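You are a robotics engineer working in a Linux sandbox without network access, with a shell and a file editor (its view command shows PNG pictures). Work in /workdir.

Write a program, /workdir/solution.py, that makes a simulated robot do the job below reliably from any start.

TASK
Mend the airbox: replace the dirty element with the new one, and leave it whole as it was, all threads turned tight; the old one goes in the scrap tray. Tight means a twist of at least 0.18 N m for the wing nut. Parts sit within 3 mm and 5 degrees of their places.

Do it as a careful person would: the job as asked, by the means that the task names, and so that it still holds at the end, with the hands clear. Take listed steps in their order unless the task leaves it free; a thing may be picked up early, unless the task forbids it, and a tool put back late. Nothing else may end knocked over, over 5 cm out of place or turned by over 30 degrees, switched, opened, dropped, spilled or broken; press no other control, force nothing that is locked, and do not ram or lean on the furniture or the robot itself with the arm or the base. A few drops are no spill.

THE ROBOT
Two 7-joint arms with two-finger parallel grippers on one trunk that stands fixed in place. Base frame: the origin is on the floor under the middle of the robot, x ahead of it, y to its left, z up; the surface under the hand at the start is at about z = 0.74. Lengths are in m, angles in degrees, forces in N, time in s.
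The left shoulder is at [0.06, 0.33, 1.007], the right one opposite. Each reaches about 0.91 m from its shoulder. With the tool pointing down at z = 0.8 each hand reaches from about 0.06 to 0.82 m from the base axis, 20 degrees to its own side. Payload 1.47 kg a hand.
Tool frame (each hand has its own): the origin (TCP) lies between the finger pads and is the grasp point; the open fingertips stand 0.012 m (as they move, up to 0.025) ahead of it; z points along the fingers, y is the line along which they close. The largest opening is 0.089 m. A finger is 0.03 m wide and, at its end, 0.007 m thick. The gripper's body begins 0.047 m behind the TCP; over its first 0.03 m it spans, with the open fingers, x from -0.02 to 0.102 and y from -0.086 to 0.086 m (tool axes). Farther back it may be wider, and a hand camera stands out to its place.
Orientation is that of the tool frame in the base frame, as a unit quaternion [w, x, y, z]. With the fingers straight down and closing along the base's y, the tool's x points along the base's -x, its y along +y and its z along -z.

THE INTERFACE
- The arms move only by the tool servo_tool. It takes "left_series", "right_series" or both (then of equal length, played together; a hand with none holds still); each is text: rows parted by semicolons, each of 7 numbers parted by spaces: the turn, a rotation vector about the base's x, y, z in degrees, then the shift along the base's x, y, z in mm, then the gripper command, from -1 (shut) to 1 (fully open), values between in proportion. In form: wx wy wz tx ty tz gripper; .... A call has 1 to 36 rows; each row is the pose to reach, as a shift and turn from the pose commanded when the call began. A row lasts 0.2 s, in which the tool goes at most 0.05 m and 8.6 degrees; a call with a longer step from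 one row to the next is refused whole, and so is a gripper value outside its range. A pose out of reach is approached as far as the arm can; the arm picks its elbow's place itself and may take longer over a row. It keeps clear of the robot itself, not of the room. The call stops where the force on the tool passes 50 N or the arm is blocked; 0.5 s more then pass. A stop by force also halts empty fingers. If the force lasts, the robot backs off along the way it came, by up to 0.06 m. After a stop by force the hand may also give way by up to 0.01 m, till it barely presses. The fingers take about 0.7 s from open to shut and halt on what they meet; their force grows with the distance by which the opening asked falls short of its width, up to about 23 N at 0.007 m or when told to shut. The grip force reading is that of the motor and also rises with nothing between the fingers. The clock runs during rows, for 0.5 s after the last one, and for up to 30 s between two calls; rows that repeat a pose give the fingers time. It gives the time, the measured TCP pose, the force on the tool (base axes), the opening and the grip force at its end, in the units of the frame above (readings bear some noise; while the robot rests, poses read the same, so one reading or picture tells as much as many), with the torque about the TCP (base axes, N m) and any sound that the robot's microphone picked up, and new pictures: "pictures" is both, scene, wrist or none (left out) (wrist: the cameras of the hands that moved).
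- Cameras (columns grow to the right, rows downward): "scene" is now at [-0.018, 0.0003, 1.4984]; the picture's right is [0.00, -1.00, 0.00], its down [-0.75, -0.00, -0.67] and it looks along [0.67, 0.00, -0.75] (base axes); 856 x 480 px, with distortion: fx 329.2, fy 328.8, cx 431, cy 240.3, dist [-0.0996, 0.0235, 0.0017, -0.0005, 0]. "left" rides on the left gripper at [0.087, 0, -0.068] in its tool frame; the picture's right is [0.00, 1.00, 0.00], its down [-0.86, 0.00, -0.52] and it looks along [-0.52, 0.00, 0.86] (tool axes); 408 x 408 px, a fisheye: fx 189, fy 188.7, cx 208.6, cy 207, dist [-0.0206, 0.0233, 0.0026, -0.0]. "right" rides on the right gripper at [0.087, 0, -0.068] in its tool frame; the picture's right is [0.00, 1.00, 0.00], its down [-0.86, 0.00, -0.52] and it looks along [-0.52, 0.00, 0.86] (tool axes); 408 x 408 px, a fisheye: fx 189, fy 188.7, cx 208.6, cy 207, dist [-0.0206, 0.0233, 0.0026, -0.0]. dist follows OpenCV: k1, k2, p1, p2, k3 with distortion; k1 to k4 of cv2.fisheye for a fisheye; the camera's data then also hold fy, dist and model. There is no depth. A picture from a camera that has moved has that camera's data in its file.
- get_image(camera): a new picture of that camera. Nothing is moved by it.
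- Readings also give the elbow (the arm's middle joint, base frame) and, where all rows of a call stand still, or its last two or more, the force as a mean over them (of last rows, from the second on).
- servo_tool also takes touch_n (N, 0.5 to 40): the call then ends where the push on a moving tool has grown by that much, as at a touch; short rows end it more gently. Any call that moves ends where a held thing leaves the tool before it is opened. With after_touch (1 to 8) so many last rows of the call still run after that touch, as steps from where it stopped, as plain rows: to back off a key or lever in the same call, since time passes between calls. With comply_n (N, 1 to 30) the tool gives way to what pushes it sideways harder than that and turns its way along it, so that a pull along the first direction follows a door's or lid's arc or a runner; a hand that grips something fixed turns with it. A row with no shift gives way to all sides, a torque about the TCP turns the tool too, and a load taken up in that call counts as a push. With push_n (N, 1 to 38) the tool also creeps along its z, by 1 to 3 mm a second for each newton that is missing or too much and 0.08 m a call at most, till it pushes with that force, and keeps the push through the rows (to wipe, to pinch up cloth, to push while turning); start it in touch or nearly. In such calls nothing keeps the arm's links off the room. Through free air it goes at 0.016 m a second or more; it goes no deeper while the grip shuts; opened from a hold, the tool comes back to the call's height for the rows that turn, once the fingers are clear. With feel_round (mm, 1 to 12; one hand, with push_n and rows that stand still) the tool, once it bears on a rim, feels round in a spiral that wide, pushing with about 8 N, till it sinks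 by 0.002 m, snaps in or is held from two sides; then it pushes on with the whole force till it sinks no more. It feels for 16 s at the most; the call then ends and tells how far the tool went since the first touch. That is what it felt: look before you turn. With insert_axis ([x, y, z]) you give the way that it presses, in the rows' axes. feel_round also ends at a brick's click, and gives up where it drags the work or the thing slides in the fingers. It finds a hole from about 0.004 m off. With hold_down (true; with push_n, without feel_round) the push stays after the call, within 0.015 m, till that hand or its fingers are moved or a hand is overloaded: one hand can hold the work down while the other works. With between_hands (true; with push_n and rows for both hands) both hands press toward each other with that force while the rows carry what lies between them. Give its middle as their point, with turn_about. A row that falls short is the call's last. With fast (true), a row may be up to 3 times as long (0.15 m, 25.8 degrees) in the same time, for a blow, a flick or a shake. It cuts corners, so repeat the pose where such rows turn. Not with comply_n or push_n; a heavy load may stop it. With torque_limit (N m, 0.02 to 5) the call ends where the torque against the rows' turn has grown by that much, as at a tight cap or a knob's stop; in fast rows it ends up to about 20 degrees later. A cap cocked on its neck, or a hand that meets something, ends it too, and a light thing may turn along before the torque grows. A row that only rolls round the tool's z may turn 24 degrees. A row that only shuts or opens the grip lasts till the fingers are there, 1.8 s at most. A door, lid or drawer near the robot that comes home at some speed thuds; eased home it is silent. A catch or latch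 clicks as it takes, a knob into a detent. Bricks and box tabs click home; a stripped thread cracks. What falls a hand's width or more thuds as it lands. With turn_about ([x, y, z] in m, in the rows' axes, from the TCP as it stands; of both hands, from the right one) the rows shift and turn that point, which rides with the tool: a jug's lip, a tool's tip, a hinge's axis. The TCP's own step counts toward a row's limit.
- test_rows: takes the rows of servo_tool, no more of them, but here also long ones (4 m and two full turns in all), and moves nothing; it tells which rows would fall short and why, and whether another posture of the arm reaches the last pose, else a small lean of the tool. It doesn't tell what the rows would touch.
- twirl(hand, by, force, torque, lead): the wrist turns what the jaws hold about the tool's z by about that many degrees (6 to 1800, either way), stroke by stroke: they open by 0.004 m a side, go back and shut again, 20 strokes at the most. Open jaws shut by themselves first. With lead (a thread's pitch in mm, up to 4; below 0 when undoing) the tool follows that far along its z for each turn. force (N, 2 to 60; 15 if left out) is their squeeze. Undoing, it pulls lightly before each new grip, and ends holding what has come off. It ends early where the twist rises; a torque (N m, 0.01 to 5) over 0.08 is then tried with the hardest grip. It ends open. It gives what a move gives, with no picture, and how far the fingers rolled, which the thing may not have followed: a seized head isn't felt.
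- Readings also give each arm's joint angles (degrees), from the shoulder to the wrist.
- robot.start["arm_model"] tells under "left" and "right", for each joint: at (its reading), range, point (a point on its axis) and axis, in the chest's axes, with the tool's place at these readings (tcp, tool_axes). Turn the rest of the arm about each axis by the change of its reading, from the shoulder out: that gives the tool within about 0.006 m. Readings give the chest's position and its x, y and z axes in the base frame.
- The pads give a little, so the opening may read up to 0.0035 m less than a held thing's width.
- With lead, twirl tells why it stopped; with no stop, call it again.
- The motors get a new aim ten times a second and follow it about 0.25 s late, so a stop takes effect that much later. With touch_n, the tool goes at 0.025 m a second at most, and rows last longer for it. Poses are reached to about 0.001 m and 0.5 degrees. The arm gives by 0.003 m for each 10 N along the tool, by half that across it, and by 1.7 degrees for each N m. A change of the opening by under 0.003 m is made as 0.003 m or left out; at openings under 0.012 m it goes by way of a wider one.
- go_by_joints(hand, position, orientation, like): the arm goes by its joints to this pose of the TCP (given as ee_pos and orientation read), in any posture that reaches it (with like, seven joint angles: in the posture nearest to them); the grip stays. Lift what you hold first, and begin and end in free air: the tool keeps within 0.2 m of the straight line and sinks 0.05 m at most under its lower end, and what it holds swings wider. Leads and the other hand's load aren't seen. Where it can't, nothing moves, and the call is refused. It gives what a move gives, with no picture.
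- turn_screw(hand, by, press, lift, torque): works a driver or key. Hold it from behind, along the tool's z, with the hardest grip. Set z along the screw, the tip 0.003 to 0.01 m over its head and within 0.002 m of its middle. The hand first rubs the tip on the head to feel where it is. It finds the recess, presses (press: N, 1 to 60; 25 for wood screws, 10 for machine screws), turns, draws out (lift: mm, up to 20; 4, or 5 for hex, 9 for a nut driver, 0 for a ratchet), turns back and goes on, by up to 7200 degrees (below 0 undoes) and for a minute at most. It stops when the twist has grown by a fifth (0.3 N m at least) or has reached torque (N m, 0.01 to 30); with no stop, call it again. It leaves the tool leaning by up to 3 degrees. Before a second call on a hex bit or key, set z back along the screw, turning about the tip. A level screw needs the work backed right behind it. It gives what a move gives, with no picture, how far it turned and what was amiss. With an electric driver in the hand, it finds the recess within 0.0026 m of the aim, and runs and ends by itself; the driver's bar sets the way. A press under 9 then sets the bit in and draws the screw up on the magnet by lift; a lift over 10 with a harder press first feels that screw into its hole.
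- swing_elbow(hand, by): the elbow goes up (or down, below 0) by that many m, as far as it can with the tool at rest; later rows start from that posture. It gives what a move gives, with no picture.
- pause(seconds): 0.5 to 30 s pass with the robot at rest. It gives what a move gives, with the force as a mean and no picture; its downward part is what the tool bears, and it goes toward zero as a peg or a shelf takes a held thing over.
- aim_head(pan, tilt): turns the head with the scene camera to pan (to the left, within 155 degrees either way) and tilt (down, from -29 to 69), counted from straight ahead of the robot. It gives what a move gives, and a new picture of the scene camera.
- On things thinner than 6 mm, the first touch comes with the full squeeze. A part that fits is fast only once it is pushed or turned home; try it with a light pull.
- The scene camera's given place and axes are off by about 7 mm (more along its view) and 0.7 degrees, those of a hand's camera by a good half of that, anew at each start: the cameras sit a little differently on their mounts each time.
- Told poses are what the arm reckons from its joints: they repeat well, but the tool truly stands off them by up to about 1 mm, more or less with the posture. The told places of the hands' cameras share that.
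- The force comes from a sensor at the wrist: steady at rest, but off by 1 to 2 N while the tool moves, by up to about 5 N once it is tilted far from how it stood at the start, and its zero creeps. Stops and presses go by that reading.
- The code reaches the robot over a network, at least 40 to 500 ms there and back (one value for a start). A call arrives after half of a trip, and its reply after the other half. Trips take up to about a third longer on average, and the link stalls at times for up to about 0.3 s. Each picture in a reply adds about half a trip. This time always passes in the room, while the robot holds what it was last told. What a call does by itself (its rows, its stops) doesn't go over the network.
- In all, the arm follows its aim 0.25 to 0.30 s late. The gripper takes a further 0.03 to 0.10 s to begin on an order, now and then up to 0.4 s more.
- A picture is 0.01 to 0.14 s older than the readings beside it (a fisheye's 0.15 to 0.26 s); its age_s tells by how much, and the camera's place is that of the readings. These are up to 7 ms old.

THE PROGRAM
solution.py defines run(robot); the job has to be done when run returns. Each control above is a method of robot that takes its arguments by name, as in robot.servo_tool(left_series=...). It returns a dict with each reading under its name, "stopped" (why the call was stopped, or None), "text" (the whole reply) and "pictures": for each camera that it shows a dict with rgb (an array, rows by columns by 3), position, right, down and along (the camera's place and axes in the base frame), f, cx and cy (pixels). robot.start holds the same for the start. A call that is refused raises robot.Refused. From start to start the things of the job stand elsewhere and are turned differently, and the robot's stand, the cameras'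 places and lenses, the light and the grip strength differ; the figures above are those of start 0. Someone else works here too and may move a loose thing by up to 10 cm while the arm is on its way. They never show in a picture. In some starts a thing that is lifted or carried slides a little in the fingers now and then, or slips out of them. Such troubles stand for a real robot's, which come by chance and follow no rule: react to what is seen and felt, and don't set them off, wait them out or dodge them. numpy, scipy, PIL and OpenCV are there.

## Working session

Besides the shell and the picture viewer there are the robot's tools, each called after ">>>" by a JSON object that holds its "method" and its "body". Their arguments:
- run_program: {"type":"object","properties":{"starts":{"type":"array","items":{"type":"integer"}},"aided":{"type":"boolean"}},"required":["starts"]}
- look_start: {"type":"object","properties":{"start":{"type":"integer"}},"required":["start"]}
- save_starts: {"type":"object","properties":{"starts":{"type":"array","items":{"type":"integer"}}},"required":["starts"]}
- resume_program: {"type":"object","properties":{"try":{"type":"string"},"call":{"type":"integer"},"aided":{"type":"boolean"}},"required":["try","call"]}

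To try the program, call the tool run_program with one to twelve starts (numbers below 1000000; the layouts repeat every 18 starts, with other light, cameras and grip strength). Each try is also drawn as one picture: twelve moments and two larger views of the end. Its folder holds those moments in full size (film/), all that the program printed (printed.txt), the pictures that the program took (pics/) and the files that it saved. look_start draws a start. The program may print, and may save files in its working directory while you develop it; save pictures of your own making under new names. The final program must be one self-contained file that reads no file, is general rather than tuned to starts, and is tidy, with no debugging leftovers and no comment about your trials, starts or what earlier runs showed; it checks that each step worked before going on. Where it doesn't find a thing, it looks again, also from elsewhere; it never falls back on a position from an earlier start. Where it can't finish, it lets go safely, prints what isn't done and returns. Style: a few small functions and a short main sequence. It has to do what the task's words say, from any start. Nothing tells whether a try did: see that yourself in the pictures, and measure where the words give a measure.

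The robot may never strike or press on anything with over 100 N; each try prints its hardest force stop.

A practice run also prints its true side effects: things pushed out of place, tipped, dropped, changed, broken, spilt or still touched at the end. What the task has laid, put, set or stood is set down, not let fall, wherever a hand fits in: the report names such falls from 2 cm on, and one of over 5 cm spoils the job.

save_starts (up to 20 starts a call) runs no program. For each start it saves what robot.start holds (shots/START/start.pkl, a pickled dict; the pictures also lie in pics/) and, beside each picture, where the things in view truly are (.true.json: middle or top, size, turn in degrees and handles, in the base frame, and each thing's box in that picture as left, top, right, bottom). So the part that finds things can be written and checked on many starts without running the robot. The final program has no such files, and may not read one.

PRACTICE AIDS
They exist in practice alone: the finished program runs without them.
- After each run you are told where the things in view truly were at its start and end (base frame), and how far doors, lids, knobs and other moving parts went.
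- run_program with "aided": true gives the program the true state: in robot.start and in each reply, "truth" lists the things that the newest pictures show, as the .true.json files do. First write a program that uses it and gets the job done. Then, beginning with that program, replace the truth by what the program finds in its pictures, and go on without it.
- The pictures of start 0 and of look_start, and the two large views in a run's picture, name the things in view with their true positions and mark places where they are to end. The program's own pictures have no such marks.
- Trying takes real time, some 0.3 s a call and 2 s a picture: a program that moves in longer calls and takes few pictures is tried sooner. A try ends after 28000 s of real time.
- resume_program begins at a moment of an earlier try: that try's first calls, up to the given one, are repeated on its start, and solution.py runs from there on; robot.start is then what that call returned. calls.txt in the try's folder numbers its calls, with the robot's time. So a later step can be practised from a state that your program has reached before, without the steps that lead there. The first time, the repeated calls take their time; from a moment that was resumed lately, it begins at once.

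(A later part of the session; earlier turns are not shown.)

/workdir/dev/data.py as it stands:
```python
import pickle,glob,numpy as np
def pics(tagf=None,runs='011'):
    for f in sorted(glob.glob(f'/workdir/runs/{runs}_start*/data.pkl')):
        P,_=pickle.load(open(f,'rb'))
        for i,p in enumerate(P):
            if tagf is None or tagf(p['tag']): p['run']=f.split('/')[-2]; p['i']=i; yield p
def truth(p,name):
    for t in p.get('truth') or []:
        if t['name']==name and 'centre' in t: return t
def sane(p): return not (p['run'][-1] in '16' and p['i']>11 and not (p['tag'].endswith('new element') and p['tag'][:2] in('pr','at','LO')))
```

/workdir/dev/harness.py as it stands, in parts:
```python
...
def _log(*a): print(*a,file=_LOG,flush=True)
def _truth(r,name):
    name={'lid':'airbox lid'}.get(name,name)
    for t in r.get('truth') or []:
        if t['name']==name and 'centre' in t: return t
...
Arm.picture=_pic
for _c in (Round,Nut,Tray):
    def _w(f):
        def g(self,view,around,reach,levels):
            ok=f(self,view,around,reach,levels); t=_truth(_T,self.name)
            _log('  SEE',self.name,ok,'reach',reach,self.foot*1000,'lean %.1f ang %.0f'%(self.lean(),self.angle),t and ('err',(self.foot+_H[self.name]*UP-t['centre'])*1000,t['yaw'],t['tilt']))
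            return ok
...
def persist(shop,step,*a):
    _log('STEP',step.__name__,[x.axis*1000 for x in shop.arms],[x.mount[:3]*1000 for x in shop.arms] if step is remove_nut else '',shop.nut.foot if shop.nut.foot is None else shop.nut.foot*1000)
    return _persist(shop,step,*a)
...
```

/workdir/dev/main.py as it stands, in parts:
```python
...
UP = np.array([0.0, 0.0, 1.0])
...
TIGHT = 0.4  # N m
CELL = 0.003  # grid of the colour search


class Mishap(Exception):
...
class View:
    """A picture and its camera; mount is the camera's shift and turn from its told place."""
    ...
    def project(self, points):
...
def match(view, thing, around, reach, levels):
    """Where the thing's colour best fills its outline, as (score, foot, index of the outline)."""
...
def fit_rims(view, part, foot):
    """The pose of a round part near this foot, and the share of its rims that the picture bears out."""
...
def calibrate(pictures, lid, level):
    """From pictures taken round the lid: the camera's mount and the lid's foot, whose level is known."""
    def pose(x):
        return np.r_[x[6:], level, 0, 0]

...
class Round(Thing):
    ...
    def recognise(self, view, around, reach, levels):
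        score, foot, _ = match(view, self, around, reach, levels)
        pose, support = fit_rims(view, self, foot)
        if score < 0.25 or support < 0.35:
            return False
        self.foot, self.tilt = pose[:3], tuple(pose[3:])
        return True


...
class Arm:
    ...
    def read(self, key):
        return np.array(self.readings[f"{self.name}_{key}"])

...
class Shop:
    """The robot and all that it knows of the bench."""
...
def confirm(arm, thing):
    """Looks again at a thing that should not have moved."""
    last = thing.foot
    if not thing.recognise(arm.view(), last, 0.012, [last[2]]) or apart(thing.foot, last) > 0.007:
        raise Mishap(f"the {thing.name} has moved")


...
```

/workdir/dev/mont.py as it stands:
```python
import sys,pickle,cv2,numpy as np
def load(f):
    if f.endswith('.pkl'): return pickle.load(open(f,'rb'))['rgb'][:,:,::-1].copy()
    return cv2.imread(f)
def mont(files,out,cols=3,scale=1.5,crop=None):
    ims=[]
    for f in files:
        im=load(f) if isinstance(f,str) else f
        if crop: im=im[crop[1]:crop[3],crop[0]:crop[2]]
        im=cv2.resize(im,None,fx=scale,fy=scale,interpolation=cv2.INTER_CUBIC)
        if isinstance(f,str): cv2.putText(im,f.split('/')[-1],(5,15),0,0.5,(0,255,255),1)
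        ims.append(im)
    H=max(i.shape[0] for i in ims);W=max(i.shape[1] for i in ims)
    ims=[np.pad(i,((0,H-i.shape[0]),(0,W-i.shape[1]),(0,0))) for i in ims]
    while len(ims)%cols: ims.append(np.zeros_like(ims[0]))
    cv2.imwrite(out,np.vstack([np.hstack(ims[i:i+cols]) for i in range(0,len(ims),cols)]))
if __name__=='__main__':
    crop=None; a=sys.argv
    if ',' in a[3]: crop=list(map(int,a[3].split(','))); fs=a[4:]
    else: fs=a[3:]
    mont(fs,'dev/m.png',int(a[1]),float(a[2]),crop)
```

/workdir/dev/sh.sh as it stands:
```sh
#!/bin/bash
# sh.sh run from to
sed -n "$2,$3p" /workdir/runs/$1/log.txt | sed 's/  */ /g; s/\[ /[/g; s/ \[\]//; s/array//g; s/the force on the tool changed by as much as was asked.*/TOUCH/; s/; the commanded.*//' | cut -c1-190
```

```bash
cd /workdir/dev; time python3 test_conf.py
```

```text
pre airbox lid 14 score 0.89 q 0.92 0.92 false [0.79 0.03 0.47] err [1.08 2.34 0.98 0.54 1.08 2.34 0.98 0.54]
at airbox lid 14 score 0.68 q 0.72 0.72 false [0.61 0.   0.23] err [1.34 2.08 1.55 0.58 1.34 2.08 1.55 0.58]
held airbox lid 39 score 0.62 q 0.71 0.71 false [0.63 0.3  0.42] err [1.03 2.47 3.1  0.99 1.03 2.47 3.1  0.99]
after airbox lid 12 score 0.86 q 0.98 0.98 false [0.69 0.05 0.53] err [1.7  2.84 0.93 0.73 1.7  2.84 0.93 0.73]
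pre dirty element 6 score 0.61 q 0.67 0.67 false [0.27 0.1  0.1 ] err [2.08 1.1  2.37 1.83 2.08 1.1  2.37 1.83]
at dirty element 6 score 0.37 q 0.44 0.44 false [0.27 0.   0.19] err [1.17 1.43 0.91 0.83 1.17 1.43 0.91 0.83]
held dirty element 18 score 0.43 q 0.57 0.57 false [0.39 0.12 0.18] err [1.56 1.61 1.27 1.41 1.56 1.61 1.27 1.41]
after dirty element 6 score 0.71 q 0.86 0.86 false [0.4  0.1  0.19] err [1.61 0.99 1.69 1.79 1.61 0.99 1.7  1.79]
pre new element 9 score 0.82 q 0.9 0.9 false [0.5 0.  0. ] err [1.08 2.64 1.31 0.62 1.08 2.64 1.31 0.62]
at new element 9 score 0.74 q 0.61 0.61 false [0.59 0.15 0.25] err [1.05 2.05 1.02 0.48 1.05 2.05 1.02 0.48]
held new element 18 score 0.68 q 0.6 0.6 false [0.51 0.1  0.09] err [1.34 2.86 0.94 1.03 1.34 2.86 0.94 1.03]
after new element 6 score 0.85 q 0.91 0.91 false [0.44 0.   0.12] err [1.7  2.25 0.99 0.59 1.69 2.25 0.99 0.59]
real	0m59.058s
user	0m59.063s
sys	0m0.401s
```

```bash
cd /workdir/dev; cat > rp.py <<'E'
import sys,json,glob; sys.path.insert(0,'/workdir/dev')
from main import *
from PIL import Image
np.set_printoptions(precision=2,suppress=True,linewidth=200)
class R0: start={'left_ee_pos':[0,0,0],'right_ee_pos':[0,0,0]}
def load(f):
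    d=json.load(open(f[:-4]+'.json')); d={k:np.array(v) if isinstance(v,list) else v for k,v in d.items()}
    d['rgb']=np.array(Image.open(f).convert('RGB')); return d
def mount(run,arm,axis):
    fs=sorted(glob.glob(f'/workdir/runs/{run}/pics/*_{arm}.png'))[1:6]
    s=Shop(R0); s.lid.foot=np.array(axis)+.087*UP
    return calibrate([load(f) for f in fs],s.lid,.827)[0]
E
python3 - <<'E'
from rp import *
s=Shop(R0)
for run,ax in (('013_start9',[.575,.1,.74]),):
  m=mount(run,'right',ax); print(m*1000)
  for n in (163,166,169,175,177,179):
    v=View(load(f'/workdir/runs/{run}/pics/{n}_right.png'),m); c=np.array(ax)+.044*UP
    sc,f,_=match(v,s.old,c,.012,[c[2]]); pose,q=fit_rims(v,s.old,f); pose2,q2=fit_rims(v,s.old,c)
    print(n,round(sc,2),(f-c)*1000,round(q,2),(pose[:3]-c)*1000,np.degrees(pose[3:]),'|',round(q2,2),(pose2[:3]-c)*1000,np.degrees(pose2[3:]))
E
```

```text
[-1.73 -4.03 -2.86 14.62 -9.31  0.04]
163 0.62 [-3.  0.  0.] 0.74 [ 0.23  0.47 -1.45] [-0.09 -1.18] | 0.74 [ 0.23  0.47 -1.45] [-0.09 -1.18]
166 0.5 [-3.  0.  0.] 0.65 [-0.31  0.43 -0.39] [-0.33 -1.04] | 0.65 [-0.31  0.43 -0.39] [-0.33 -1.04]
169 0.35 [-3.  0.  0.] 0.34 [0.49 0.61 0.85] [ 0.82 -5.68] | 0.34 [0.49 0.6  0.84] [ 0.82 -5.69]
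175 0.49 [-3.  0.  0.] 0.64 [-0.12  0.7  -0.83] [-0.14 -1.03] | 0.64 [-0.12  0.7  -0.83] [-0.14 -1.03]
177 0.35 [-6.  3.  0.] 0.45 [-0.74  0.48 -0.49] [-0.14 -0.45] | 0.37 [0.54 0.33 0.48] [ 0.78 -5.65]
179 0.36 [-6.  0.  0.] 0.37 [-0.31 -0.06  1.13] [ 1.53 -5.89] | 0.37 [-0.31 -0.06  1.12] [ 1.53 -5.9 ]
```

```bash
cd /workdir; python3 - <<'E'
s=open('dev/main.py').read()
def rep(a,b,n=1):
    global s
    assert s.count(a)==n,(a,s.count(a))
    s=s.replace(a,b)
rep("""        if score < 0.25 or support < 0.35:
""","""        if min(score, support) < (0.35 if reach > NEAR else 0.2):
""")
rep("""CELL = 0.003  # grid of the colour search
""","""CELL = 0.003  # grid of the colour search
NEAR = 0.012  # reach of the search for a thing that should not have moved
""")
rep("last, 0.012, [last[2]])","last, NEAR, [last[2]])")
open('dev/main.py','w').write(s)
h=open('dev/harness.py').read()
h=h.replace("""            ok=f(self,view,around,reach,levels); t=_truth(_T,self.name)
            _log('  SEE',self.name,ok,'reach',reach,""","""            _Q.clear(); ok=f(self,view,around,reach,levels); t=_truth(_T,self.name)
            _log('  SEE',self.name,ok,'reach',reach,'q',*['%.2f'%q for q in _Q],""")
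h=h.replace("for _c in (Round,Nut,Tray):","""_Q=[]
def _rec(f,i):
    def g(*a):
        r=f(*a); _Q.append(r[i]); return r
    return g
match=_rec(match,0); fit_rims=_rec(fit_rims,1); dark_hole=_rec(dark_hole,1)
for _c in (Round,Nut,Tray):""")
h=h.replace("[x.mount[:3]*1000 for x in shop.arms]","[list(np.round(x.mount,5)) for x in shop.arms]")
open('dev/harness.py','w').write(h)
E
cat dev/main.py dev/harness.py > solution.py; python3 -c "import solution"; rm -f log.txt
```

```text
(no output)
```

>>> {"method": "run_program", "body": {"starts": [11,12,13,14,15,16,17,18,20,21,23,24], "aided": true}}

```text
start 11: the program ran to its end; ended at 710 s after 279 calls; force stops 0; side effects: none; picture: runs/014_start11/film.png
truly, at the start (base frame, m): new element middle [0.591, 0.254, 0.764], turned -47.0 degrees; airbox lid middle [0.575, -0.05, 0.839], turned -90.0 degrees; wing nut middle [0.575, -0.05, 0.861], turned -90.0 degrees; dirty element middle [0.575, -0.05, 0.808], turned -90.0 degrees; scrap tray top [0.595, -0.31, 0.744], turned -90.0 degrees
truly, at the end (base frame, m): new element middle [0.576, -0.05, 0.808], turned -77.0 degrees; airbox lid middle [0.576, -0.05, 0.839], turned -91.0 degrees; wing nut middle [0.575, -0.05, 0.861], turned -154.0 degrees; dirty element middle [0.595, -0.307, 0.768], turned -115.0 degrees; scrap tray top [0.595, -0.31, 0.744], turned -90.0 degrees; scrap tray middle [0.595, -0.31, 0.755], turned -90.0 degrees
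Trying again: stopped in row 23 (left hand): the arm was blocked (forearm on something outside); the commanded pose is now the measured one
Trying again: stopped in row 16 (left hand): the arm was blocked; the commanded pose is now the measured one
Trying again: stopped in row 2 (left hand): the arm was blocked (forearm on something outside); the commanded pose is now the measured one
The airbox is mended.

start 12: the program ran to its end; ended at 702 s after 277 calls; force stops 0; side effects: none; picture: runs/014_start12/film.png
truly, at the start (base frame, m): new element middle [0.623, 0.317, 0.764], turned 42.0 degrees; airbox lid middle [0.575, 0.05, 0.839], turned -90.0 degrees; wing nut middle [0.575, 0.05, 0.861], turned -90.0 degrees; dirty element middle [0.575, 0.05, 0.808], turned -90.0 degrees; scrap tray top [0.595, -0.21, 0.744], turned -90.0 degrees; scrap tray middle [0.595, -0.21, 0.755], turned -90.0 degrees
truly, at the end (base frame, m): new element middle [0.575, 0.05, 0.808], turned 14.0 degrees; airbox lid middle [0.576, 0.05, 0.839], turned -84.0 degrees; wing nut middle [0.575, 0.05, 0.861], turned 143.0 degrees; dirty element middle [0.596, -0.211, 0.768], turned -114.0 degrees; scrap tray top [0.595, -0.21, 0.744], turned -90.0 degrees
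Trying again: the wing nut has moved
The airbox is mended.

start 13: the program ran to its end; ended at 667 s after 266 calls; force stops 0; side effects: none; picture: runs/014_start13/film.png
truly, at the start (base frame, m): new element middle [0.532, 0.268, 0.764], turned 39.0 degrees; airbox lid middle [0.575, 0.05, 0.839], turned -90.0 degrees; wing nut middle [0.575, 0.05, 0.861], turned -90.0 degrees; dirty element middle [0.575, 0.05, 0.808], turned -90.0 degrees; scrap tray top [0.595, -0.21, 0.744], turned -90.0 degrees; scrap tray middle [0.595, -0.21, 0.755], turned -90.0 degrees
truly, at the end (base frame, m): new element middle [0.574, 0.049, 0.808], turned 18.0 degrees; airbox lid middle [0.575, 0.049, 0.839], turned -89.0 degrees; wing nut middle [0.575, 0.05, 0.861], turned 143.0 degrees; dirty element middle [0.594, -0.209, 0.768], turned -114.0 degrees; scrap tray top [0.595, -0.21, 0.744], turned -90.0 degrees
The airbox is mended.

start 14: the program ran to its end; ended at 634 s after 290 calls; force stops 0; side effects: none; picture: runs/014_start14/film.png
truly, at the start (base frame, m): new element middle [0.687, 0.383, 0.764], turned -96.0 degrees; airbox lid middle [0.675, 0.1, 0.839], turned -90.0 degrees; wing nut middle [0.675, 0.1, 0.861], turned -90.0 degrees; dirty element middle [0.675, 0.1, 0.808], turned -90.0 degrees; scrap tray top [0.695, -0.16, 0.744], turned -90.0 degrees
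truly, at the end (base frame, m): new element middle [0.674, 0.1, 0.808], turned -122.0 degrees; airbox lid middle [0.674, 0.099, 0.839], turned -90.0 degrees; wing nut middle [0.675, 0.1, 0.861], turned 142.0 degrees; dirty element middle [0.696, -0.161, 0.768], turned -109.0 degrees; scrap tray top [0.695, -0.16, 0.744], turned -90.0 degrees
Trying again: the thread has not taken
The airbox is mended.

start 15: the program ran to its end; ended at 600 s after 267 calls; force stops 0; side effects: none; picture: runs/014_start15/film.png
truly, at the start (base frame, m): new element middle [0.628, 0.163, 0.764], turned -21.0 degrees; airbox lid middle [0.575, -0.05, 0.839], turned -90.0 degrees; wing nut middle [0.575, -0.05, 0.861], turned -90.0 degrees; dirty element middle [0.575, -0.05, 0.808], turned -90.0 degrees; scrap tray top [0.595, -0.31, 0.744], turned -90.0 degrees
truly, at the end (base frame, m): new element middle [0.576, -0.049, 0.808], turned -41.0 degrees; airbox lid middle [0.575, -0.049, 0.839], turned -98.0 degrees; wing nut middle [0.575, -0.05, 0.861], turned -156.0 degrees; dirty element middle [0.594, -0.31, 0.768], turned -122.0 degrees; scrap tray top [0.595, -0.31, 0.744], turned -90.0 degrees; scrap tray middle [0.595, -0.31, 0.755], turned -90.0 degrees
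The airbox is mended.

start 16: the program ran to its end; ended at 488 s after 291 calls; force stops 0; side effects: none; picture: runs/014_start16/film.png
truly, at the start (base frame, m): new element middle [0.483, 0.215, 0.764], turned -33.0 degrees; airbox lid middle [0.575, 0.0, 0.839], turned -90.0 degrees; wing nut middle [0.575, 0.0, 0.861], turned -90.0 degrees; dirty element middle [0.575, 0.0, 0.808], turned -90.0 degrees; scrap tray top [0.595, -0.26, 0.744], turned -90.0 degrees; scrap tray middle [0.595, -0.26, 0.755], turned -90.0 degrees; leaflet middle [0.811, 0.098, 0.873], turned -95.0 degrees
truly, at the end (base frame, m): new element middle [0.575, 0.0, 0.808], turned -51.0 degrees; airbox lid middle [0.575, 0.0, 0.839], turned -93.0 degrees; wing nut middle [0.375, -0.118, 0.746], turned -133.0 degrees; dirty element middle [0.595, -0.261, 0.768], turned -115.0 degrees; scrap tray top [0.595, -0.26, 0.744], turned -90.0 degrees; scrap tray middle [0.595, -0.26, 0.755], turned -90.0 degrees
Trying again: the wing nut slipped out of the fingers
Trying again: the wing nut is not where it was
Trying again: the wing nut is not where it was
Trying again: the wing nut is not where it was
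Trying again: the wing nut is not where it was
Trying again: the wing nut is not where it was
Trying again: the wing nut is not where it was
Trying again: the wing nut is not where it was
Trying again: the wing nut is not where it was
Not done: turn the wing nut tight

start 17: the program ran to its end; ended at 698 s after 271 calls; force stops 0; side effects: none; picture: runs/014_start17/film.png
truly, at the start (base frame, m): new element middle [0.472, 0.186, 0.764], turned 167.0 degrees; airbox lid middle [0.575, 0.0, 0.839], turned -90.0 degrees; wing nut middle [0.575, 0.0, 0.861], turned -90.0 degrees; dirty element middle [0.575, 0.0, 0.808], turned -90.0 degrees; scrap tray top [0.595, -0.26, 0.744], turned -90.0 degrees; scrap tray middle [0.595, -0.26, 0.755], turned -90.0 degrees
truly, at the end (base frame, m): new element middle [0.576, 0.001, 0.808], turned 152.0 degrees; airbox lid middle [0.576, 0.0, 0.839], turned -101.0 degrees; wing nut middle [0.575, 0.0, 0.861], turned -157.0 degrees; dirty element middle [0.594, -0.259, 0.768], turned -114.0 degrees; scrap tray top [0.595, -0.26, 0.744], turned -90.0 degrees; scrap tray middle [0.595, -0.26, 0.755], turned -90.0 degrees
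Trying again: the lid has moved
The airbox is mended.

start 18: the program ran to its end; ended at 669 s after 266 calls; force stops 0; side effects: none; picture: runs/014_start18/film.png
truly, at the start (base frame, m): new element middle [0.581, 0.298, 0.764], turned -45.0 degrees; airbox lid middle [0.675, 0.05, 0.839], turned -90.0 degrees; wing nut middle [0.675, 0.05, 0.861], turned -90.0 degrees; dirty element middle [0.675, 0.05, 0.808], turned -90.0 degrees; scrap tray top [0.695, -0.21, 0.744], turned -90.0 degrees; scrap tray middle [0.695, -0.21, 0.755], turned -90.0 degrees
truly, at the end (base frame, m): new element middle [0.676, 0.05, 0.808], turned -67.0 degrees; airbox lid middle [0.675, 0.051, 0.839], turned -89.0 degrees; wing nut middle [0.675, 0.05, 0.861], turned 142.0 degrees; dirty element middle [0.695, -0.21, 0.768], turned -110.0 degrees; scrap tray top [0.695, -0.21, 0.744], turned -90.0 degrees
The airbox is mended.

start 20: the program ran to its end; ended at 672 s after 265 calls; force stops 0; side effects: none; picture: runs/014_start20/film.png
truly, at the start (base frame, m): new element middle [0.621, 0.196, 0.764], turned -143.0 degrees; airbox lid middle [0.575, 0.0, 0.839], turned -90.0 degrees; wing nut middle [0.575, 0.0, 0.861], turned -90.0 degrees; dirty element middle [0.575, 0.0, 0.808], turned -90.0 degrees; scrap tray top [0.595, -0.26, 0.744], turned -90.0 degrees
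truly, at the end (base frame, m): new element middle [0.576, 0.0, 0.808], turned -165.0 degrees; airbox lid middle [0.575, 0.0, 0.839], turned -93.0 degrees; wing nut middle [0.575, 0.0, 0.861], turned -156.0 degrees; dirty element middle [0.595, -0.258, 0.768], turned -116.0 degrees; scrap tray top [0.595, -0.26, 0.744], turned -90.0 degrees; scrap tray middle [0.595, -0.26, 0.755], turned -90.0 degrees
The airbox is mended.

start 21: the program ran to its end; ended at 597 s after 266 calls; force stops 0; side effects: none; picture: runs/014_start21/film.png
truly, at the start (base frame, m): new element middle [0.702, 0.337, 0.764], turned 47.0 degrees; airbox lid middle [0.575, 0.1, 0.839], turned -90.0 degrees; wing nut middle [0.575, 0.1, 0.861], turned -90.0 degrees; dirty element middle [0.575, 0.1, 0.808], turned -90.0 degrees; scrap tray top [0.595, -0.16, 0.744], turned -90.0 degrees; scrap tray middle [0.595, -0.16, 0.755], turned -90.0 degrees
truly, at the end (base frame, m): new element middle [0.574, 0.099, 0.808], turned 23.0 degrees; airbox lid middle [0.575, 0.099, 0.839], turned -86.0 degrees; wing nut middle [0.575, 0.1, 0.861], turned 143.0 degrees; dirty element middle [0.591, -0.156, 0.768], turned -112.0 degrees; scrap tray top [0.595, -0.16, 0.744], turned -90.0 degrees
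The airbox is mended.

start 23: the program ran to its end; ended at 410 s after 199 calls; force stops 0; side effects: pressed on shop west wall with the arm or base; picture: runs/014_start23/film.png
truly, at the start (base frame, m): new element middle [0.569, 0.103, 0.764], turned -56.0 degrees; airbox lid middle [0.575, -0.1, 0.839], turned -90.0 degrees; wing nut middle [0.575, -0.1, 0.861], turned -90.0 degrees; dirty element middle [0.575, -0.1, 0.808], turned -90.0 degrees; scrap tray top [0.595, -0.36, 0.744], turned -90.0 degrees
truly, at the end (base frame, m): new element middle [0.576, -0.101, 0.808], turned -73.0 degrees; airbox lid middle [0.389, -0.006, 0.752], turned -75.0 degrees; wing nut middle [0.334, -0.222, 0.75], turned -150.0 degrees; dirty element middle [0.595, -0.358, 0.768], turned -116.0 degrees; scrap tray top [0.595, -0.36, 0.744], turned -90.0 degrees; scrap tray middle [0.595, -0.36, 0.755], turned -90.0 degrees
Trying again: stopped in row 22 (left hand): the arm was blocked (forearm on something outside); the commanded pose is now the measured one
Trying again: stopped in row 2 (left hand): the arm was blocked (forearm on something outside); the commanded pose is now the measured one
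Trying again: stopped in row 13 (left hand): the arm was blocked (upper arm on something outside); the commanded pose is now the measured one
Trying again: stopped in row 3 (left hand): the arm was blocked (upper arm on something outside); the commanded pose is now the measured one
Trying again: stopped in row 2 (left hand): the arm was blocked (upper arm on something outside); the commanded pose is now the measured one
Trying again: stopped in row 3 (left hand): the arm was blocked (forearm on something outside); the commanded pose is now the measured one
Trying again: stopped in row 2 (left hand): the arm was blocked; the commanded pose is now the measured one
Trying again: stopped in row 1 (left hand): the arm was blocked (forearm on something outside); the commanded pose is now the measured one
Trying again: stopped in row 2 (left hand): the arm was blocked (forearm on something outside); the commanded pose is now the measured one
Trying again: stopped in row 2 (left hand): the arm was blocked; the commanded pose is now the measured one
Trying again: stopped in row 2 (left hand): the arm was blocked (forearm on something outside); the commanded pose is now the measured one
Trying again: stopped in row 2 (left hand): the arm was blocked (forearm on something outside); the commanded pose is now the measured one
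Trying again: stopped in row 2 (left hand): the arm was blocked (forearm on something outside); the commanded pose is now the measured one
Trying again: stopped in row 2 (left hand): the arm was blocked (forearm on something outside); the commanded pose is now the measured one
Trying again: stopped in row 2 (left hand): the arm was blocked (forearm on something outside); the commanded pose is now the measured one
Trying again: stopped in row 2 (left hand): the arm was blocked; the commanded pose is now the measured one
Trying again: stopped in row 2 (left hand): the arm was blocked (forearm on something outside); the commanded pose is now the measured one
Not done: fit the new element; fit the lid; turn the wing nut tight; take the hands away

start 24: the program ran to its end; ended at 711 s after 267 calls; force stops 0; side effects: none; picture: runs/014_start24/film.png
truly, at the start (base frame, m): new element middle [0.564, 0.325, 0.764], turned 38.0 degrees; airbox lid middle [0.675, 0.1, 0.839], turned -90.0 degrees; wing nut middle [0.675, 0.1, 0.861], turned -90.0 degrees; dirty element middle [0.675, 0.1, 0.808], turned -90.0 degrees; scrap tray top [0.695, -0.16, 0.744], turned -90.0 degrees
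truly, at the end (base frame, m): new element middle [0.675, 0.099, 0.808], turned 18.0 degrees; airbox lid middle [0.674, 0.1, 0.839], turned -91.0 degrees; wing nut middle [0.675, 0.1, 0.861], turned 146.0 degrees; dirty element middle [0.695, -0.159, 0.768], turned -110.0 degrees; scrap tray top [0.695, -0.16, 0.744], turned -90.0 degrees
The airbox is mended.
```

```bash
cd /workdir; for s in 11 23; do echo == $s; grep -n 'STEP\|MISHAP' runs/014_start$s/log.txt | cut -c1-110 | head -14; done; dev/sh.sh 014_start11 1 26 | cut -c1-170
```

```text
== 11
1:STEP survey [array([  0.,   0., 740.]), array([  0.,   0., 740.])]  None
12:MISHAP stopped in row 23 (left hand): the arm was blocked (forearm on something outside); the commanded pos
29:STEP remove_nut [array([575.6, -50.5, 739.9]), array([574.6, -51. , 739.9])] [[np.float64(0.00239), np.floa
107:STEP remove_lid [array([575.6, -50.5, 739.9]), array([574.9, -50.3, 739.9])]  [ 322.5 -146.5  739.9]
125:STEP scrap_element [array([575.6, -50.5, 739.9]), array([574.9, -50.3, 739.9])]  [ 322.5 -146.5  739.9]
147:STEP fit [array([575.6, -50.5, 739.9]), array([574.9, -50.3, 739.9])]  [ 322.5 -146.5  739.9]
168:MISHAP stopped in row 16 (left hand): the arm was blocked; the commanded pose is now the measured one
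170:MISHAP stopped in row 2 (left hand): the arm was blocked (forearm on something outside); the commanded pos
175:STEP fit [array([575.6, -50.5, 739.9]), array([574.9, -50.3, 739.9])]  [ 322.5 -146.5  739.9]
194:STEP fasten_nut [array([575.6, -50.5, 739.9]), array([574.9, -50.3, 739.9])]  [ 322.5 -146.5  739.9]
268:STEP withdraw [array([575.6, -50.5, 739.9]), array([575. , -50.4, 739.9])]  [575.  -50.4 850.9]
== 23
1:STEP survey [array([  0.,   0., 740.]), array([  0.,   0., 740.])]  None
12:MISHAP stopped in row 22 (left hand): the arm was blocked (forearm on something outside); the commanded pos
14:MISHAP stopped in row 2 (left hand): the arm was blocked (forearm on something outside); the commanded pose
33:STEP remove_nut [array([ 573.6, -101.3,  740.4]), array([ 574.7, -100. ,  740.4])] [[np.float64(-0.00011), 
111:STEP remove_lid [array([ 573.6, -101.3,  740.4]), array([575. , -99.9, 740.4])]  [ 333.9 -221.4  740.4]
129:STEP scrap_element [array([ 573.6, -101.3,  740.4]), array([575. , -99.9, 740.4])]  [ 333.9 -221.4  740.4]
151:STEP fit [array([ 573.6, -101.3,  740.4]), array([575. , -99.9, 740.4])]  [ 333.9 -221.4  740.4]
172:MISHAP stopped in row 13 (left hand): the arm was blocked (upper arm on something outside); the commanded 
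175:MISHAP stopped in row 3 (left hand): the arm was blocked (upper arm on something outside); the commanded p
177:MISHAP stopped in row 2 (left hand): the arm was blocked (upper arm on something outside); the commanded p
179:MISHAP stopped in row 3 (left hand): the arm was blocked (forearm on something outside); the commanded pos
181:MISHAP stopped in row 2 (left hand): the arm was blocked; the commanded pose is now the measured one
183:MISHAP stopped in row 1 (left hand): the arm was blocked (forearm on something outside); the commanded pos
185:MISHAP stopped in row 2 (left hand): the arm was blocked (forearm on something outside); the commanded pos
STEP survey [([0., 0., 740.]), ([0., 0., 740.])] None
3 l [329.3 470.5 1098.8] d [-0.7 0.5 0.2] yaw 60 op 88.7 F [0. -0.2 -0.1] Tz 0.0 J7 -118.1 
5 l [329.9 469.9 1030. ] d [-0.1 -0.1 0. ] yaw 60 op 88.7 F [0. 0. 0.1] Tz 0.0 J7 -117.8 
8 r [329.9 -470.3 1115.8] d [-0.1 -0.3 0.3] yaw -60 op 88.7 F [0. 0.1 -0.2] Tz 0.0 J7 -116.5 
10 r [329.3 -470.4 1030.1] d [-0.7 -0.4 0.1] yaw -60 op 88.7 F [-0.2 0.2 -0.2] Tz -0.01 J7 -115.7 
15 l [568.1 -48.2 969.6] d [0.1 -0.2 -0.4] yaw 53 op 88.7 F [0. 0.1 -0.2] Tz 0.0 J7 -96.8 nut z 0.861 yaw -90.0 
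18 l [567.6 -48. 904.2] d [-0.4 0. -0.8] yaw 53 op 88.7 F [0. 0. -0.1] Tz 0.0 J7 -97.3 nut z 0.861 yaw -90.0 
22 l [568. -48.3 904.3] d [-0. -0.3 -0.7] yaw 143 op 88.7 F [0. 0.1 0. ] Tz 0.0 J7 -13.8 nut z 0.861 yaw -90.0 
24 l [568.1 -47.9 970.5] d [0.1 0.1 0.5] yaw 143 op 88.7 F [0. 0. -0.1] Tz 0.0 J7 -12.0 nut z 0.861 yaw -90.0 
28 l [568.1 -47.5 930.1] d [0.1 0.5 0.1] yaw 233 op 88.7 F [0. 0.1 0. ] Tz 0.0 J7 71.6 nut z 0.861 yaw -90.0 
31 l [568. -48.1 1029.9] d [-0. -0.1 -0.1] yaw 233 op 88.7 F [-0.1 0.1 0. ] Tz 0.0 J7 75.6 nut z 0.861 yaw -90.0 
MISHAP stopped in row 23 (left hand): the arm was blocked (forearm on something outside)
38 l [328.8 466. 1028.3] d [0. 0. 0.] yaw 59 op 88.7 F [0.1 0.1 -0.2] Tz 0.0 J7 -94.0 23 (left hand): the arm was blocked (forearm on something outside)
44 l [570.9 -48.4 969.7] d [-0.1 -0.4 -0.3] yaw 54 op 88.7 F [-0.1 0. -0.2] Tz 0.0 J7 -95.3 nut z 0.861 yaw -90.0 
46 l [570.7 -48.3 904.8] d [-0.3 -0.3 -0.2] yaw 54 op 88.7 F [-0.1 0. 0. ] Tz 0.0 J7 -95.5 nut z 0.861 yaw -90.0 
50 l [570.4 -48.4 904.9] d [-0.6 -0.4 -0.1] yaw 143 op 88.7 F [-0.2 0.1 -0.1] Tz 0.0 J7 -12.3 nut z 0.861 yaw -90.0 
53 l [570.7 -47.8 969.9] d [-0.3 0.2 -0.1] yaw 143 op 88.7 F [-0.2 0.3 0.1] Tz 0.0 J7 -10.6 nut z 0.861 yaw -90.0 
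57 l [570.9 -48.1 930.5] d [-0.1 -0.1 0.5] yaw 234 op 88.7 F [-0.1 0. 0.1] Tz 0.0 J7 73.1 nut z 0.861 yaw -90.0 
60 l [571.3 -47.6 1029.7] d [0.3 0.4 -0.3] yaw 234 op 88.7 F [0. 0.1 -0.1] Tz 0.0 J7 76.8 nut z 0.861 yaw -90.0 
65 l [329.8 470.3 1029.7] d [-0.2 0.3 -0.3] yaw 60 op 88.7 F [-0.1 -0.1 -0.2] Tz 0.0 J7 -92.6 
69 r [570.3 -47.9 970. ] d [-0.7 0.1 0. ] yaw -61 op 88.7 F [-0.1 -0.1 0.1] Tz 0.0 J7 -98.9 nut z 0.861 yaw -90.0 
72 r [570.9 -48.4 905.3] d [-0.1 -0.4 0.3] yaw -61 op 88.7 F [0. -0.2 -0.2] Tz 0.01 J7 -99.5 nut z 0.861 yaw -90.0 
76 r [570.9 -47.9 905.4] d [-0.1 0.1 0.4] yaw -151 op 88.7 F [0. -0.3 -0.2] Tz 0.0 J7 -16.5 nut z 0.861 yaw -90.0 
78 r [570.5 -48. 970.9] d [-0.5 0. 0.9] yaw -151 op 88.7 F [-0.1 -0.2 -0.3] Tz 0.0 J7 -14.2 nut z 0.861 yaw -90.0 
82 r [570.8 -47.6 930.3] d [-0.2 0.4 0.3] yaw -241 op 88.7 F [0.2 -0.1 -0.6] Tz 0.01 J7 68.1 nut z 0.861 yaw -90.0 
84 r [573.9 -50.8 930.2] d [-0.7 0.2 -0.1] yaw -241 op 59.9 F [0.2 -0.4 -0.2] Tz 0.0 J7 67.9 nut z 0.861 yaw -90.0 
```

View /workdir/runs/014_start23/film.png

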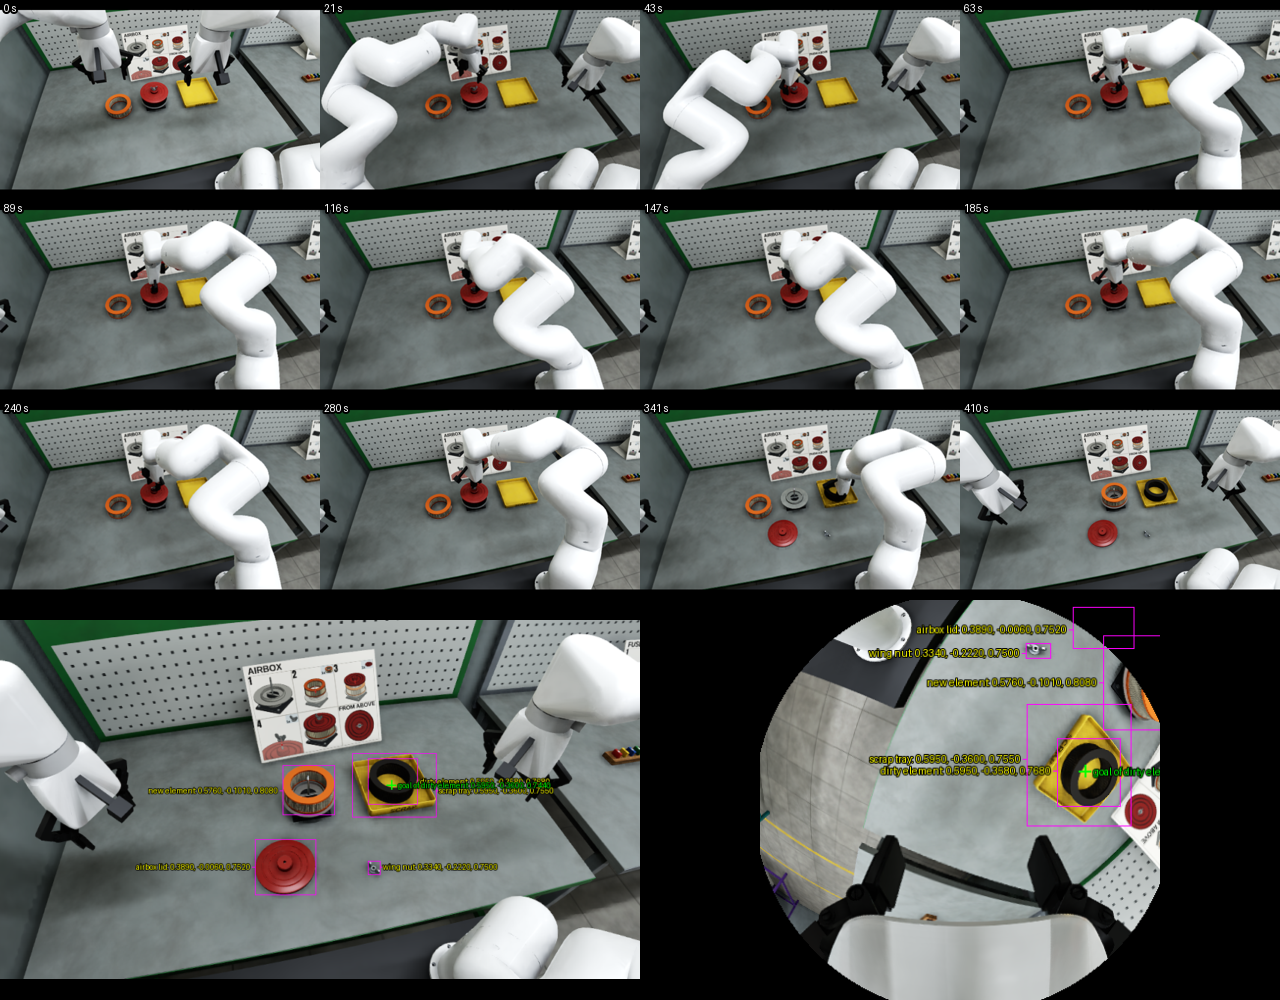

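```bash
cd /workdir; dev/sh.sh 014_start23 151 178 | cut -c1-150; cat dev/geo.py | head -40; ls shots | tr '\n' ' '; python3 - <<'E'
import pickle
s=pickle.load(open('/workdir/shots/0/start.pkl','rb'))
print(s.keys()); print(s['arm_model']['left'])
E
```

```text
STEP fit [([573.6, -101.3, 740.4]), ([575. , -99.9, 740.4])] [333.9 -221.4 740.4]
349 r [594.6 -356. 1030.5] d [-0.4 1. 0.1] yaw -93 op 21.1 F [0.4 0.1 -0.2] Tz 0.0 J7 -98.2 
352 r [328.9 -469.5 1030.6] d [-1.1 0.5 0.1] yaw -60 op 89.0 F [0.8 -0.1 -0.2] Tz 0.0 J7 -116.0 
355 l [510.4 131.9 1029.7] d [0.1 -0.1 0.2] yaw 66 op 41.9 F [-0.2 0.5 0. ] Tz 0.0 J7 -83.3 
357 l [509.1 131.7 930.2] d [-1.2 -0.3 -0.2] yaw 66 op 41.9 F [0.1 0.5 0.2] Tz 0.0 J7 -77.2 
 SEE new element True reach 0.16 q 0.89 0.94 [567.3 101.8 741.1] lean 0.5 ang 0 ('err', ([-1.7, -1.2, 1.1]), -56.0, 0)
358 l [512.2 126.3 929.7] d [-0.9 -0.4 -0.5] yaw 66 op 41.9 F [-0.1 0.2 -0.1] Tz -0.01 J7 -76.4 
360 l [512.2 126.7 836.5] d [-0.9 -0. -0.7] yaw 66 op 41.9 F [-0.2 0.5 -0.2] Tz 0.0 J7 -68.2 
 SEE new element True reach 0.012 q 0.81 0.88 [566.8 101.7 740.8] lean 0.3 ang 0 ('err', ([-2.2, -1.3, 0.8]), -56.0, 0)
363 l [511.9 126.1 791.7] d [-0.4 -0.4 0. ] yaw 66 op 41.9 F [-0.1 0.6 0. ] Tz 0.0 J7 -64.3 ['touch_n'] 
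 SEE new element True reach 0.012 q 0.75 0.65 [566.9 102.4 740.3] lean 0.1 ang 0 ('err', ([-2.1, -0.6, 0.3]), -56.0, 0)
364 l [511.8 126.2 791.7] d [-0.5 -0.3 0. ] yaw 66 op 20.8 F [0.1 0.8 0.3] Tz 0.0 J7 -64.4 
 SEE new element True reach 0.012 q 0.72 0.61 [563.1 100.9 740.6] lean 0.2 ang 0 ('err', ([-1.9, -1.1, 0.6]), -57.0, 0)
367 l [511.6 126.7 930.5] d [-0.7 0.2 0.1] yaw 66 op 20.8 F [0.1 0.3 -1.1] Tz -0.01 J7 -76.5 HELD new element err [1.9 1. -0.8] tilt 1 
369 l [530.5 -63.5 930.2] d [-0.5 -0.5 -0.3] yaw 50 op 20.8 F [0. 0.6 -0.9] Tz 0.0 J7 -63.5 HELD new element err [2.9 0.9 -1.3] tilt 0 
370 l [530.4 -63.3 867.9] d [-0.6 -0.3 -0.7] yaw 50 op 20.8 F [-0.2 0.4 -1. ] Tz 0.0 J7 -61.2 HELD new element err [2.1 0.6 -0.8] tilt 0 
 SEE new element True reach 0.012 q 0.71 0.68 [573.1 -101.7 816.3] lean 0.5 ang 0 ('err', ([-2.9, -0.7, 0.3]), -73.0, 0)
374 l [530.7 -63.6 835.8] d [0. 0. 0.] yaw 50 op 20.8 F [0. 0.8 0.4] Tz 0.0 J7 -60.2 ['touch_n'] HELD new element err [2.5 1. -0.4] tilt 0 14 (left ha
375 l [530.7 -63.7 835.7] d [0. -0.1 -0.1] yaw 50 op 41.9 F [-0.1 0.5 0. ] Tz 0.0 J7 -60.2 
377 l [529.8 -63.3 930.3] d [-0.9 0.3 -0.1] yaw 50 op 41.9 F [0. 0.5 0. ] Tz -0.01 J7 -63.1 
379 l [532.1 -61. 981.9] d [1.4 2.6 -48.5] yaw 50 op 42.2 F [-0.1 0.5 0. ] Tz 0.0 J7 -61.2 
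MISHAP stopped in row 13 (left hand): the arm was blocked (upper arm on something outside)
383 l [396. 281.3 1014.6] d [0. 0. 0.] yaw 56 op 89.0 F [0.2 0.5 0. ] Tz 0.0 J7 -64.4 13 (left hand): the arm was blocked (upper arm on something outs
384 l [396.3 281. 1031. ] d [0.3 -0.3 0.6] yaw 56 op 89.0 F [-0.1 0.6 -0.2] Tz -0.01 J7 -64.8 
MISHAP stopped in row 3 (left hand): the arm was blocked (upper arm on something outside)
386 l [389.3 289.5 1032.2] d [0. 0. 0.] yaw 57 op 89.0 F [0.8 1.3 -0.4] Tz 0.0 J7 -65.0 3 (left hand): the arm was blocked (upper arm on something out
MISHAP stopped in row 2 (left hand): the arm was blocked (upper arm on something outside)
387 l [386. 286.9 1032.8] d [0. 0. 0.] yaw 57 op 89.0 F [-0.2 0.7 0.2] Tz -0.01 J7 -64.7 2 (left hand): the arm was blocked (upper arm on something ou
import numpy as np, cv2, pickle
def project(pic, P):
    P=np.asarray(P,float)
    q=(P-pic['position'])@np.array([pic['right'],pic['down'],pic['along']]).T
    k=pic['dist']
    if pic['model']=='fisheye':
        r=np.hypot(q[...,0],q[...,1])+1e-12; t=np.arctan2(r,q[...,2])
        s=t*(1+k[0]*t**2+k[1]*t**4+k[2]*t**6+k[3]*t**8)/r
        x,y=q[...,0]*s,q[...,1]*s
    else:
        a,b=q[...,0]/q[...,2],q[...,1]/q[...,2]; r2=a*a+b*b
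        s=1+k[0]*r2+k[1]*r2**2+k[4]*r2**3
        x=a*s+2*k[2]*a*b+k[3]*(r2+2*a*a); y=b*s+k[2]*(r2+2*b*b)+2*k[3]*a*b
    return np.stack([pic['cx']+pic['f']*x,pic['cy']+pic['fy']*y],-1)
def plane(pic,o,u,v,half,res,grid=0.01):
    t=np.arange(-half,half+res/2,res)
    P=np.array(o)+t[None,:,None]*np.array(u)+t[:,None,None]*np.array(v)
    m=project(pic,P).astype(np.float32)
    im=cv2.remap(pic['rgb'],m[...,0],m[...,1],cv2.INTER_CUBIC)[:,:,::-1].copy()
    if grid:
        n=int(half/grid)
        for i in range(-n,n+1):
            for j in range(-n,n+1):
                cv2.circle(im,(int(round((half+i*grid)/res)),int(round((half+j*grid)/res))),2 if i or j else 4,(0,255,0),-1)
    return im
def L(f): return pickle.load(open(f,'rb'))
0 1 10 11 12 13 14 15 16 17 2 3 4 5 6 7 8 9 dict_keys(['stopped', 'text', 'clock', 'left_ee_pos', 'left_orientation', 'left_ft_force', 'left_torque', 'left_opening', 'left_grip_force', 'left_joint angles', 'left_elbow', 'right_ee_pos', 'right_orientation', 'right_ft_force', 'right_torque', 'right_opening', 'right_grip_force', 'right_joint angles', 'right_elbow', 'chest position', 'chest axes', 'head pan, tilt', 'pictures', 'arm_model'])
{'at': [84.15, -36.78, -48.1, 119.89, -26.4, 86.93, -135.95], 'range': [[-175.0, 175.0], [-116.0, 118.0], [-175.0, 175.0], [-3.0, 181.0], [-175.0, 175.0], [-95.0, 178.0], [-175.0, 175.0]], 'point': [[0.06, 0.33, 0.0], [0.06, 0.33, 0.0], [0.0421, 0.5045, 0.2347], [0.0839, 0.4806, 0.2557], [0.3569, 0.2658, 0.307], [0.3569, 0.2658, 0.307], [0.4116, 0.213, 0.21]], 'axis': [[0.0, 0.0, -1.0], [0.9948, 0.1019, 0.0], [0.061, -0.5956, -0.8009], [0.6036, 0.6611, -0.4457], [-0.7196, 0.6924, 0.0525], [0.6933, 0.7207, -0.0018], [0.0005, 0.002, 1.0]], 'slides': [False, False, False, False, False, False, False], 'tcp': [0.4116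, 0.2127, 0.0602], 'tool_axes': [[-1.0, -0.0028, 0.0005], [-0.0028, 1.0, -0.002], [-0.0005, -0.002, -1.0]]}
```

```bash
cd /workdir; ls runs/014_start23/pics | grep scene | grep png; python3 dev/mont.py 2 1 runs/014_start23/pics/00[1-9]_scene.png runs/014_start11/pics/00[1-9]_scene.png runs/014_start21/pics/00[1-9]_scene.png runs/014_start24/pics/00[1-9]_scene.png
```

```text
000_scene.png
006_scene.png
026_scene.png
147_scene.png
166_scene.png
```

View /workdir/dev/m.png

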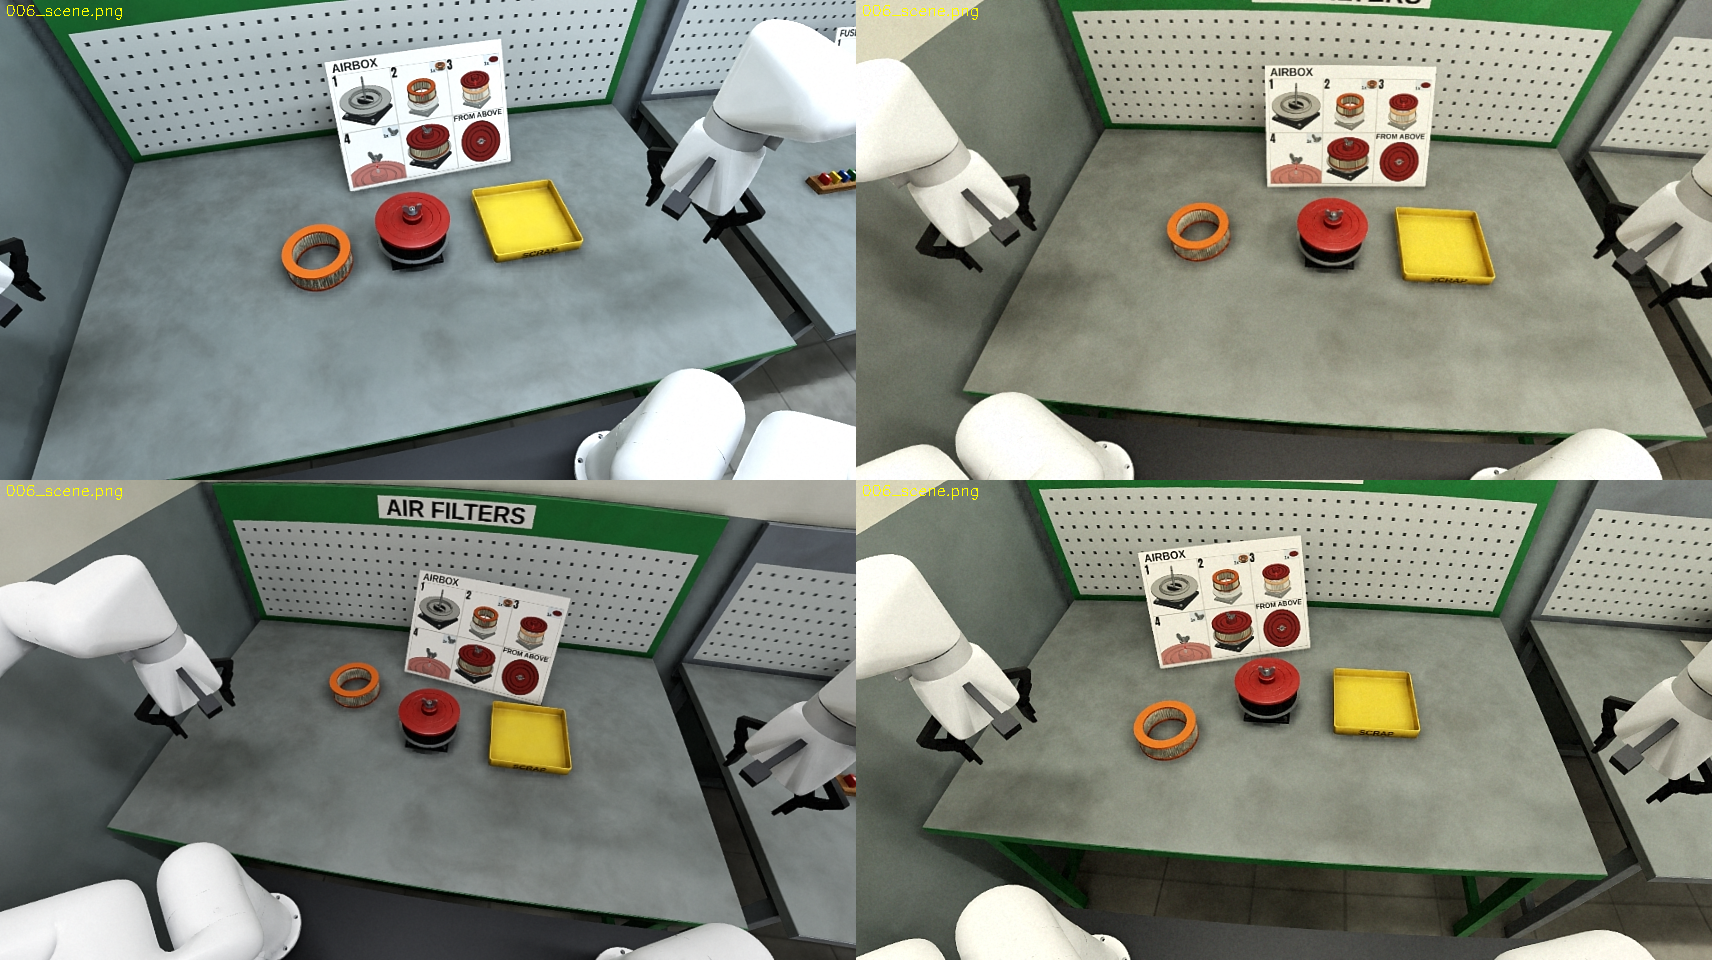

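```bash
cd /workdir/dev; python3 - <<'E'
from rp import *
import glob
def back(p,uv,z=.74):
    v=View(p)
    return least_squares(lambda q:v.project(np.array([[q[0],q[1],z]]))[0]-uv,[.5,0]).x
for run,pts,ay in (('014_start23',[(133,163),(85,305),(33,478),(616,104),(796,345)],-.1),('014_start11',[(1105-856,128),(964-856,390),(1558-856,148),(1706-856,436)],-.05),('014_start21',[(259,619-480),(108,826-480),(654,658-480)],.1),('014_start24',[(1072-856,601-480),(923-856,827-480),(1501-856,617-480),(1606-856,875-480)],.1)):
    p=load(f'/workdir/runs/{run}/pics/006_scene.png')
    print(run,[ (back(p,np.array(uv))-[0,ay]).round(3) for uv in pts])
import pickle
for s in range(18):
    st=pickle.load(open(f'/workdir/shots/{s}/start.pkl','rb'))
    t=[x for x in json.load(open(glob.glob(f'/workdir/shots/{s}/pics/*scene.true.json')[0])) if 'lid' in x['name']] if glob.glob(f'/workdir/shots/{s}/pics/*scene.true.json') else None
    print(s,t and t[0].get('centre'),st['left_ee_pos'],st['left_elbow'],np.array(st['left_joint angles']).round(),'|',st['right_elbow'],np.array(st['right_joint angles']).round())
E
```

```text
014_start23 [array([1.01, 0.71]), array([0.56, 0.7 ]), array([0.22, 0.7 ]), array([ 1.  , -0.71]), array([ 0.18, -0.69])]
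014_start11 [array([1.  , 0.69]), array([0.18, 0.69]), array([ 1.01, -0.7 ]), array([ 0.19, -0.69])]
014_start21 [array([0.99, 0.72]), array([0.17, 0.7 ]), array([ 1.  , -0.67])]
014_start24 [array([1.1, 0.7]), array([0.28, 0.69]), array([ 1.11, -0.7 ]), array([ 0.28, -0.69])]Traceback (most recent call last):
  File "<stdin>", line 12, in <module>
TypeError: string indices must be integers, not 'str'
```

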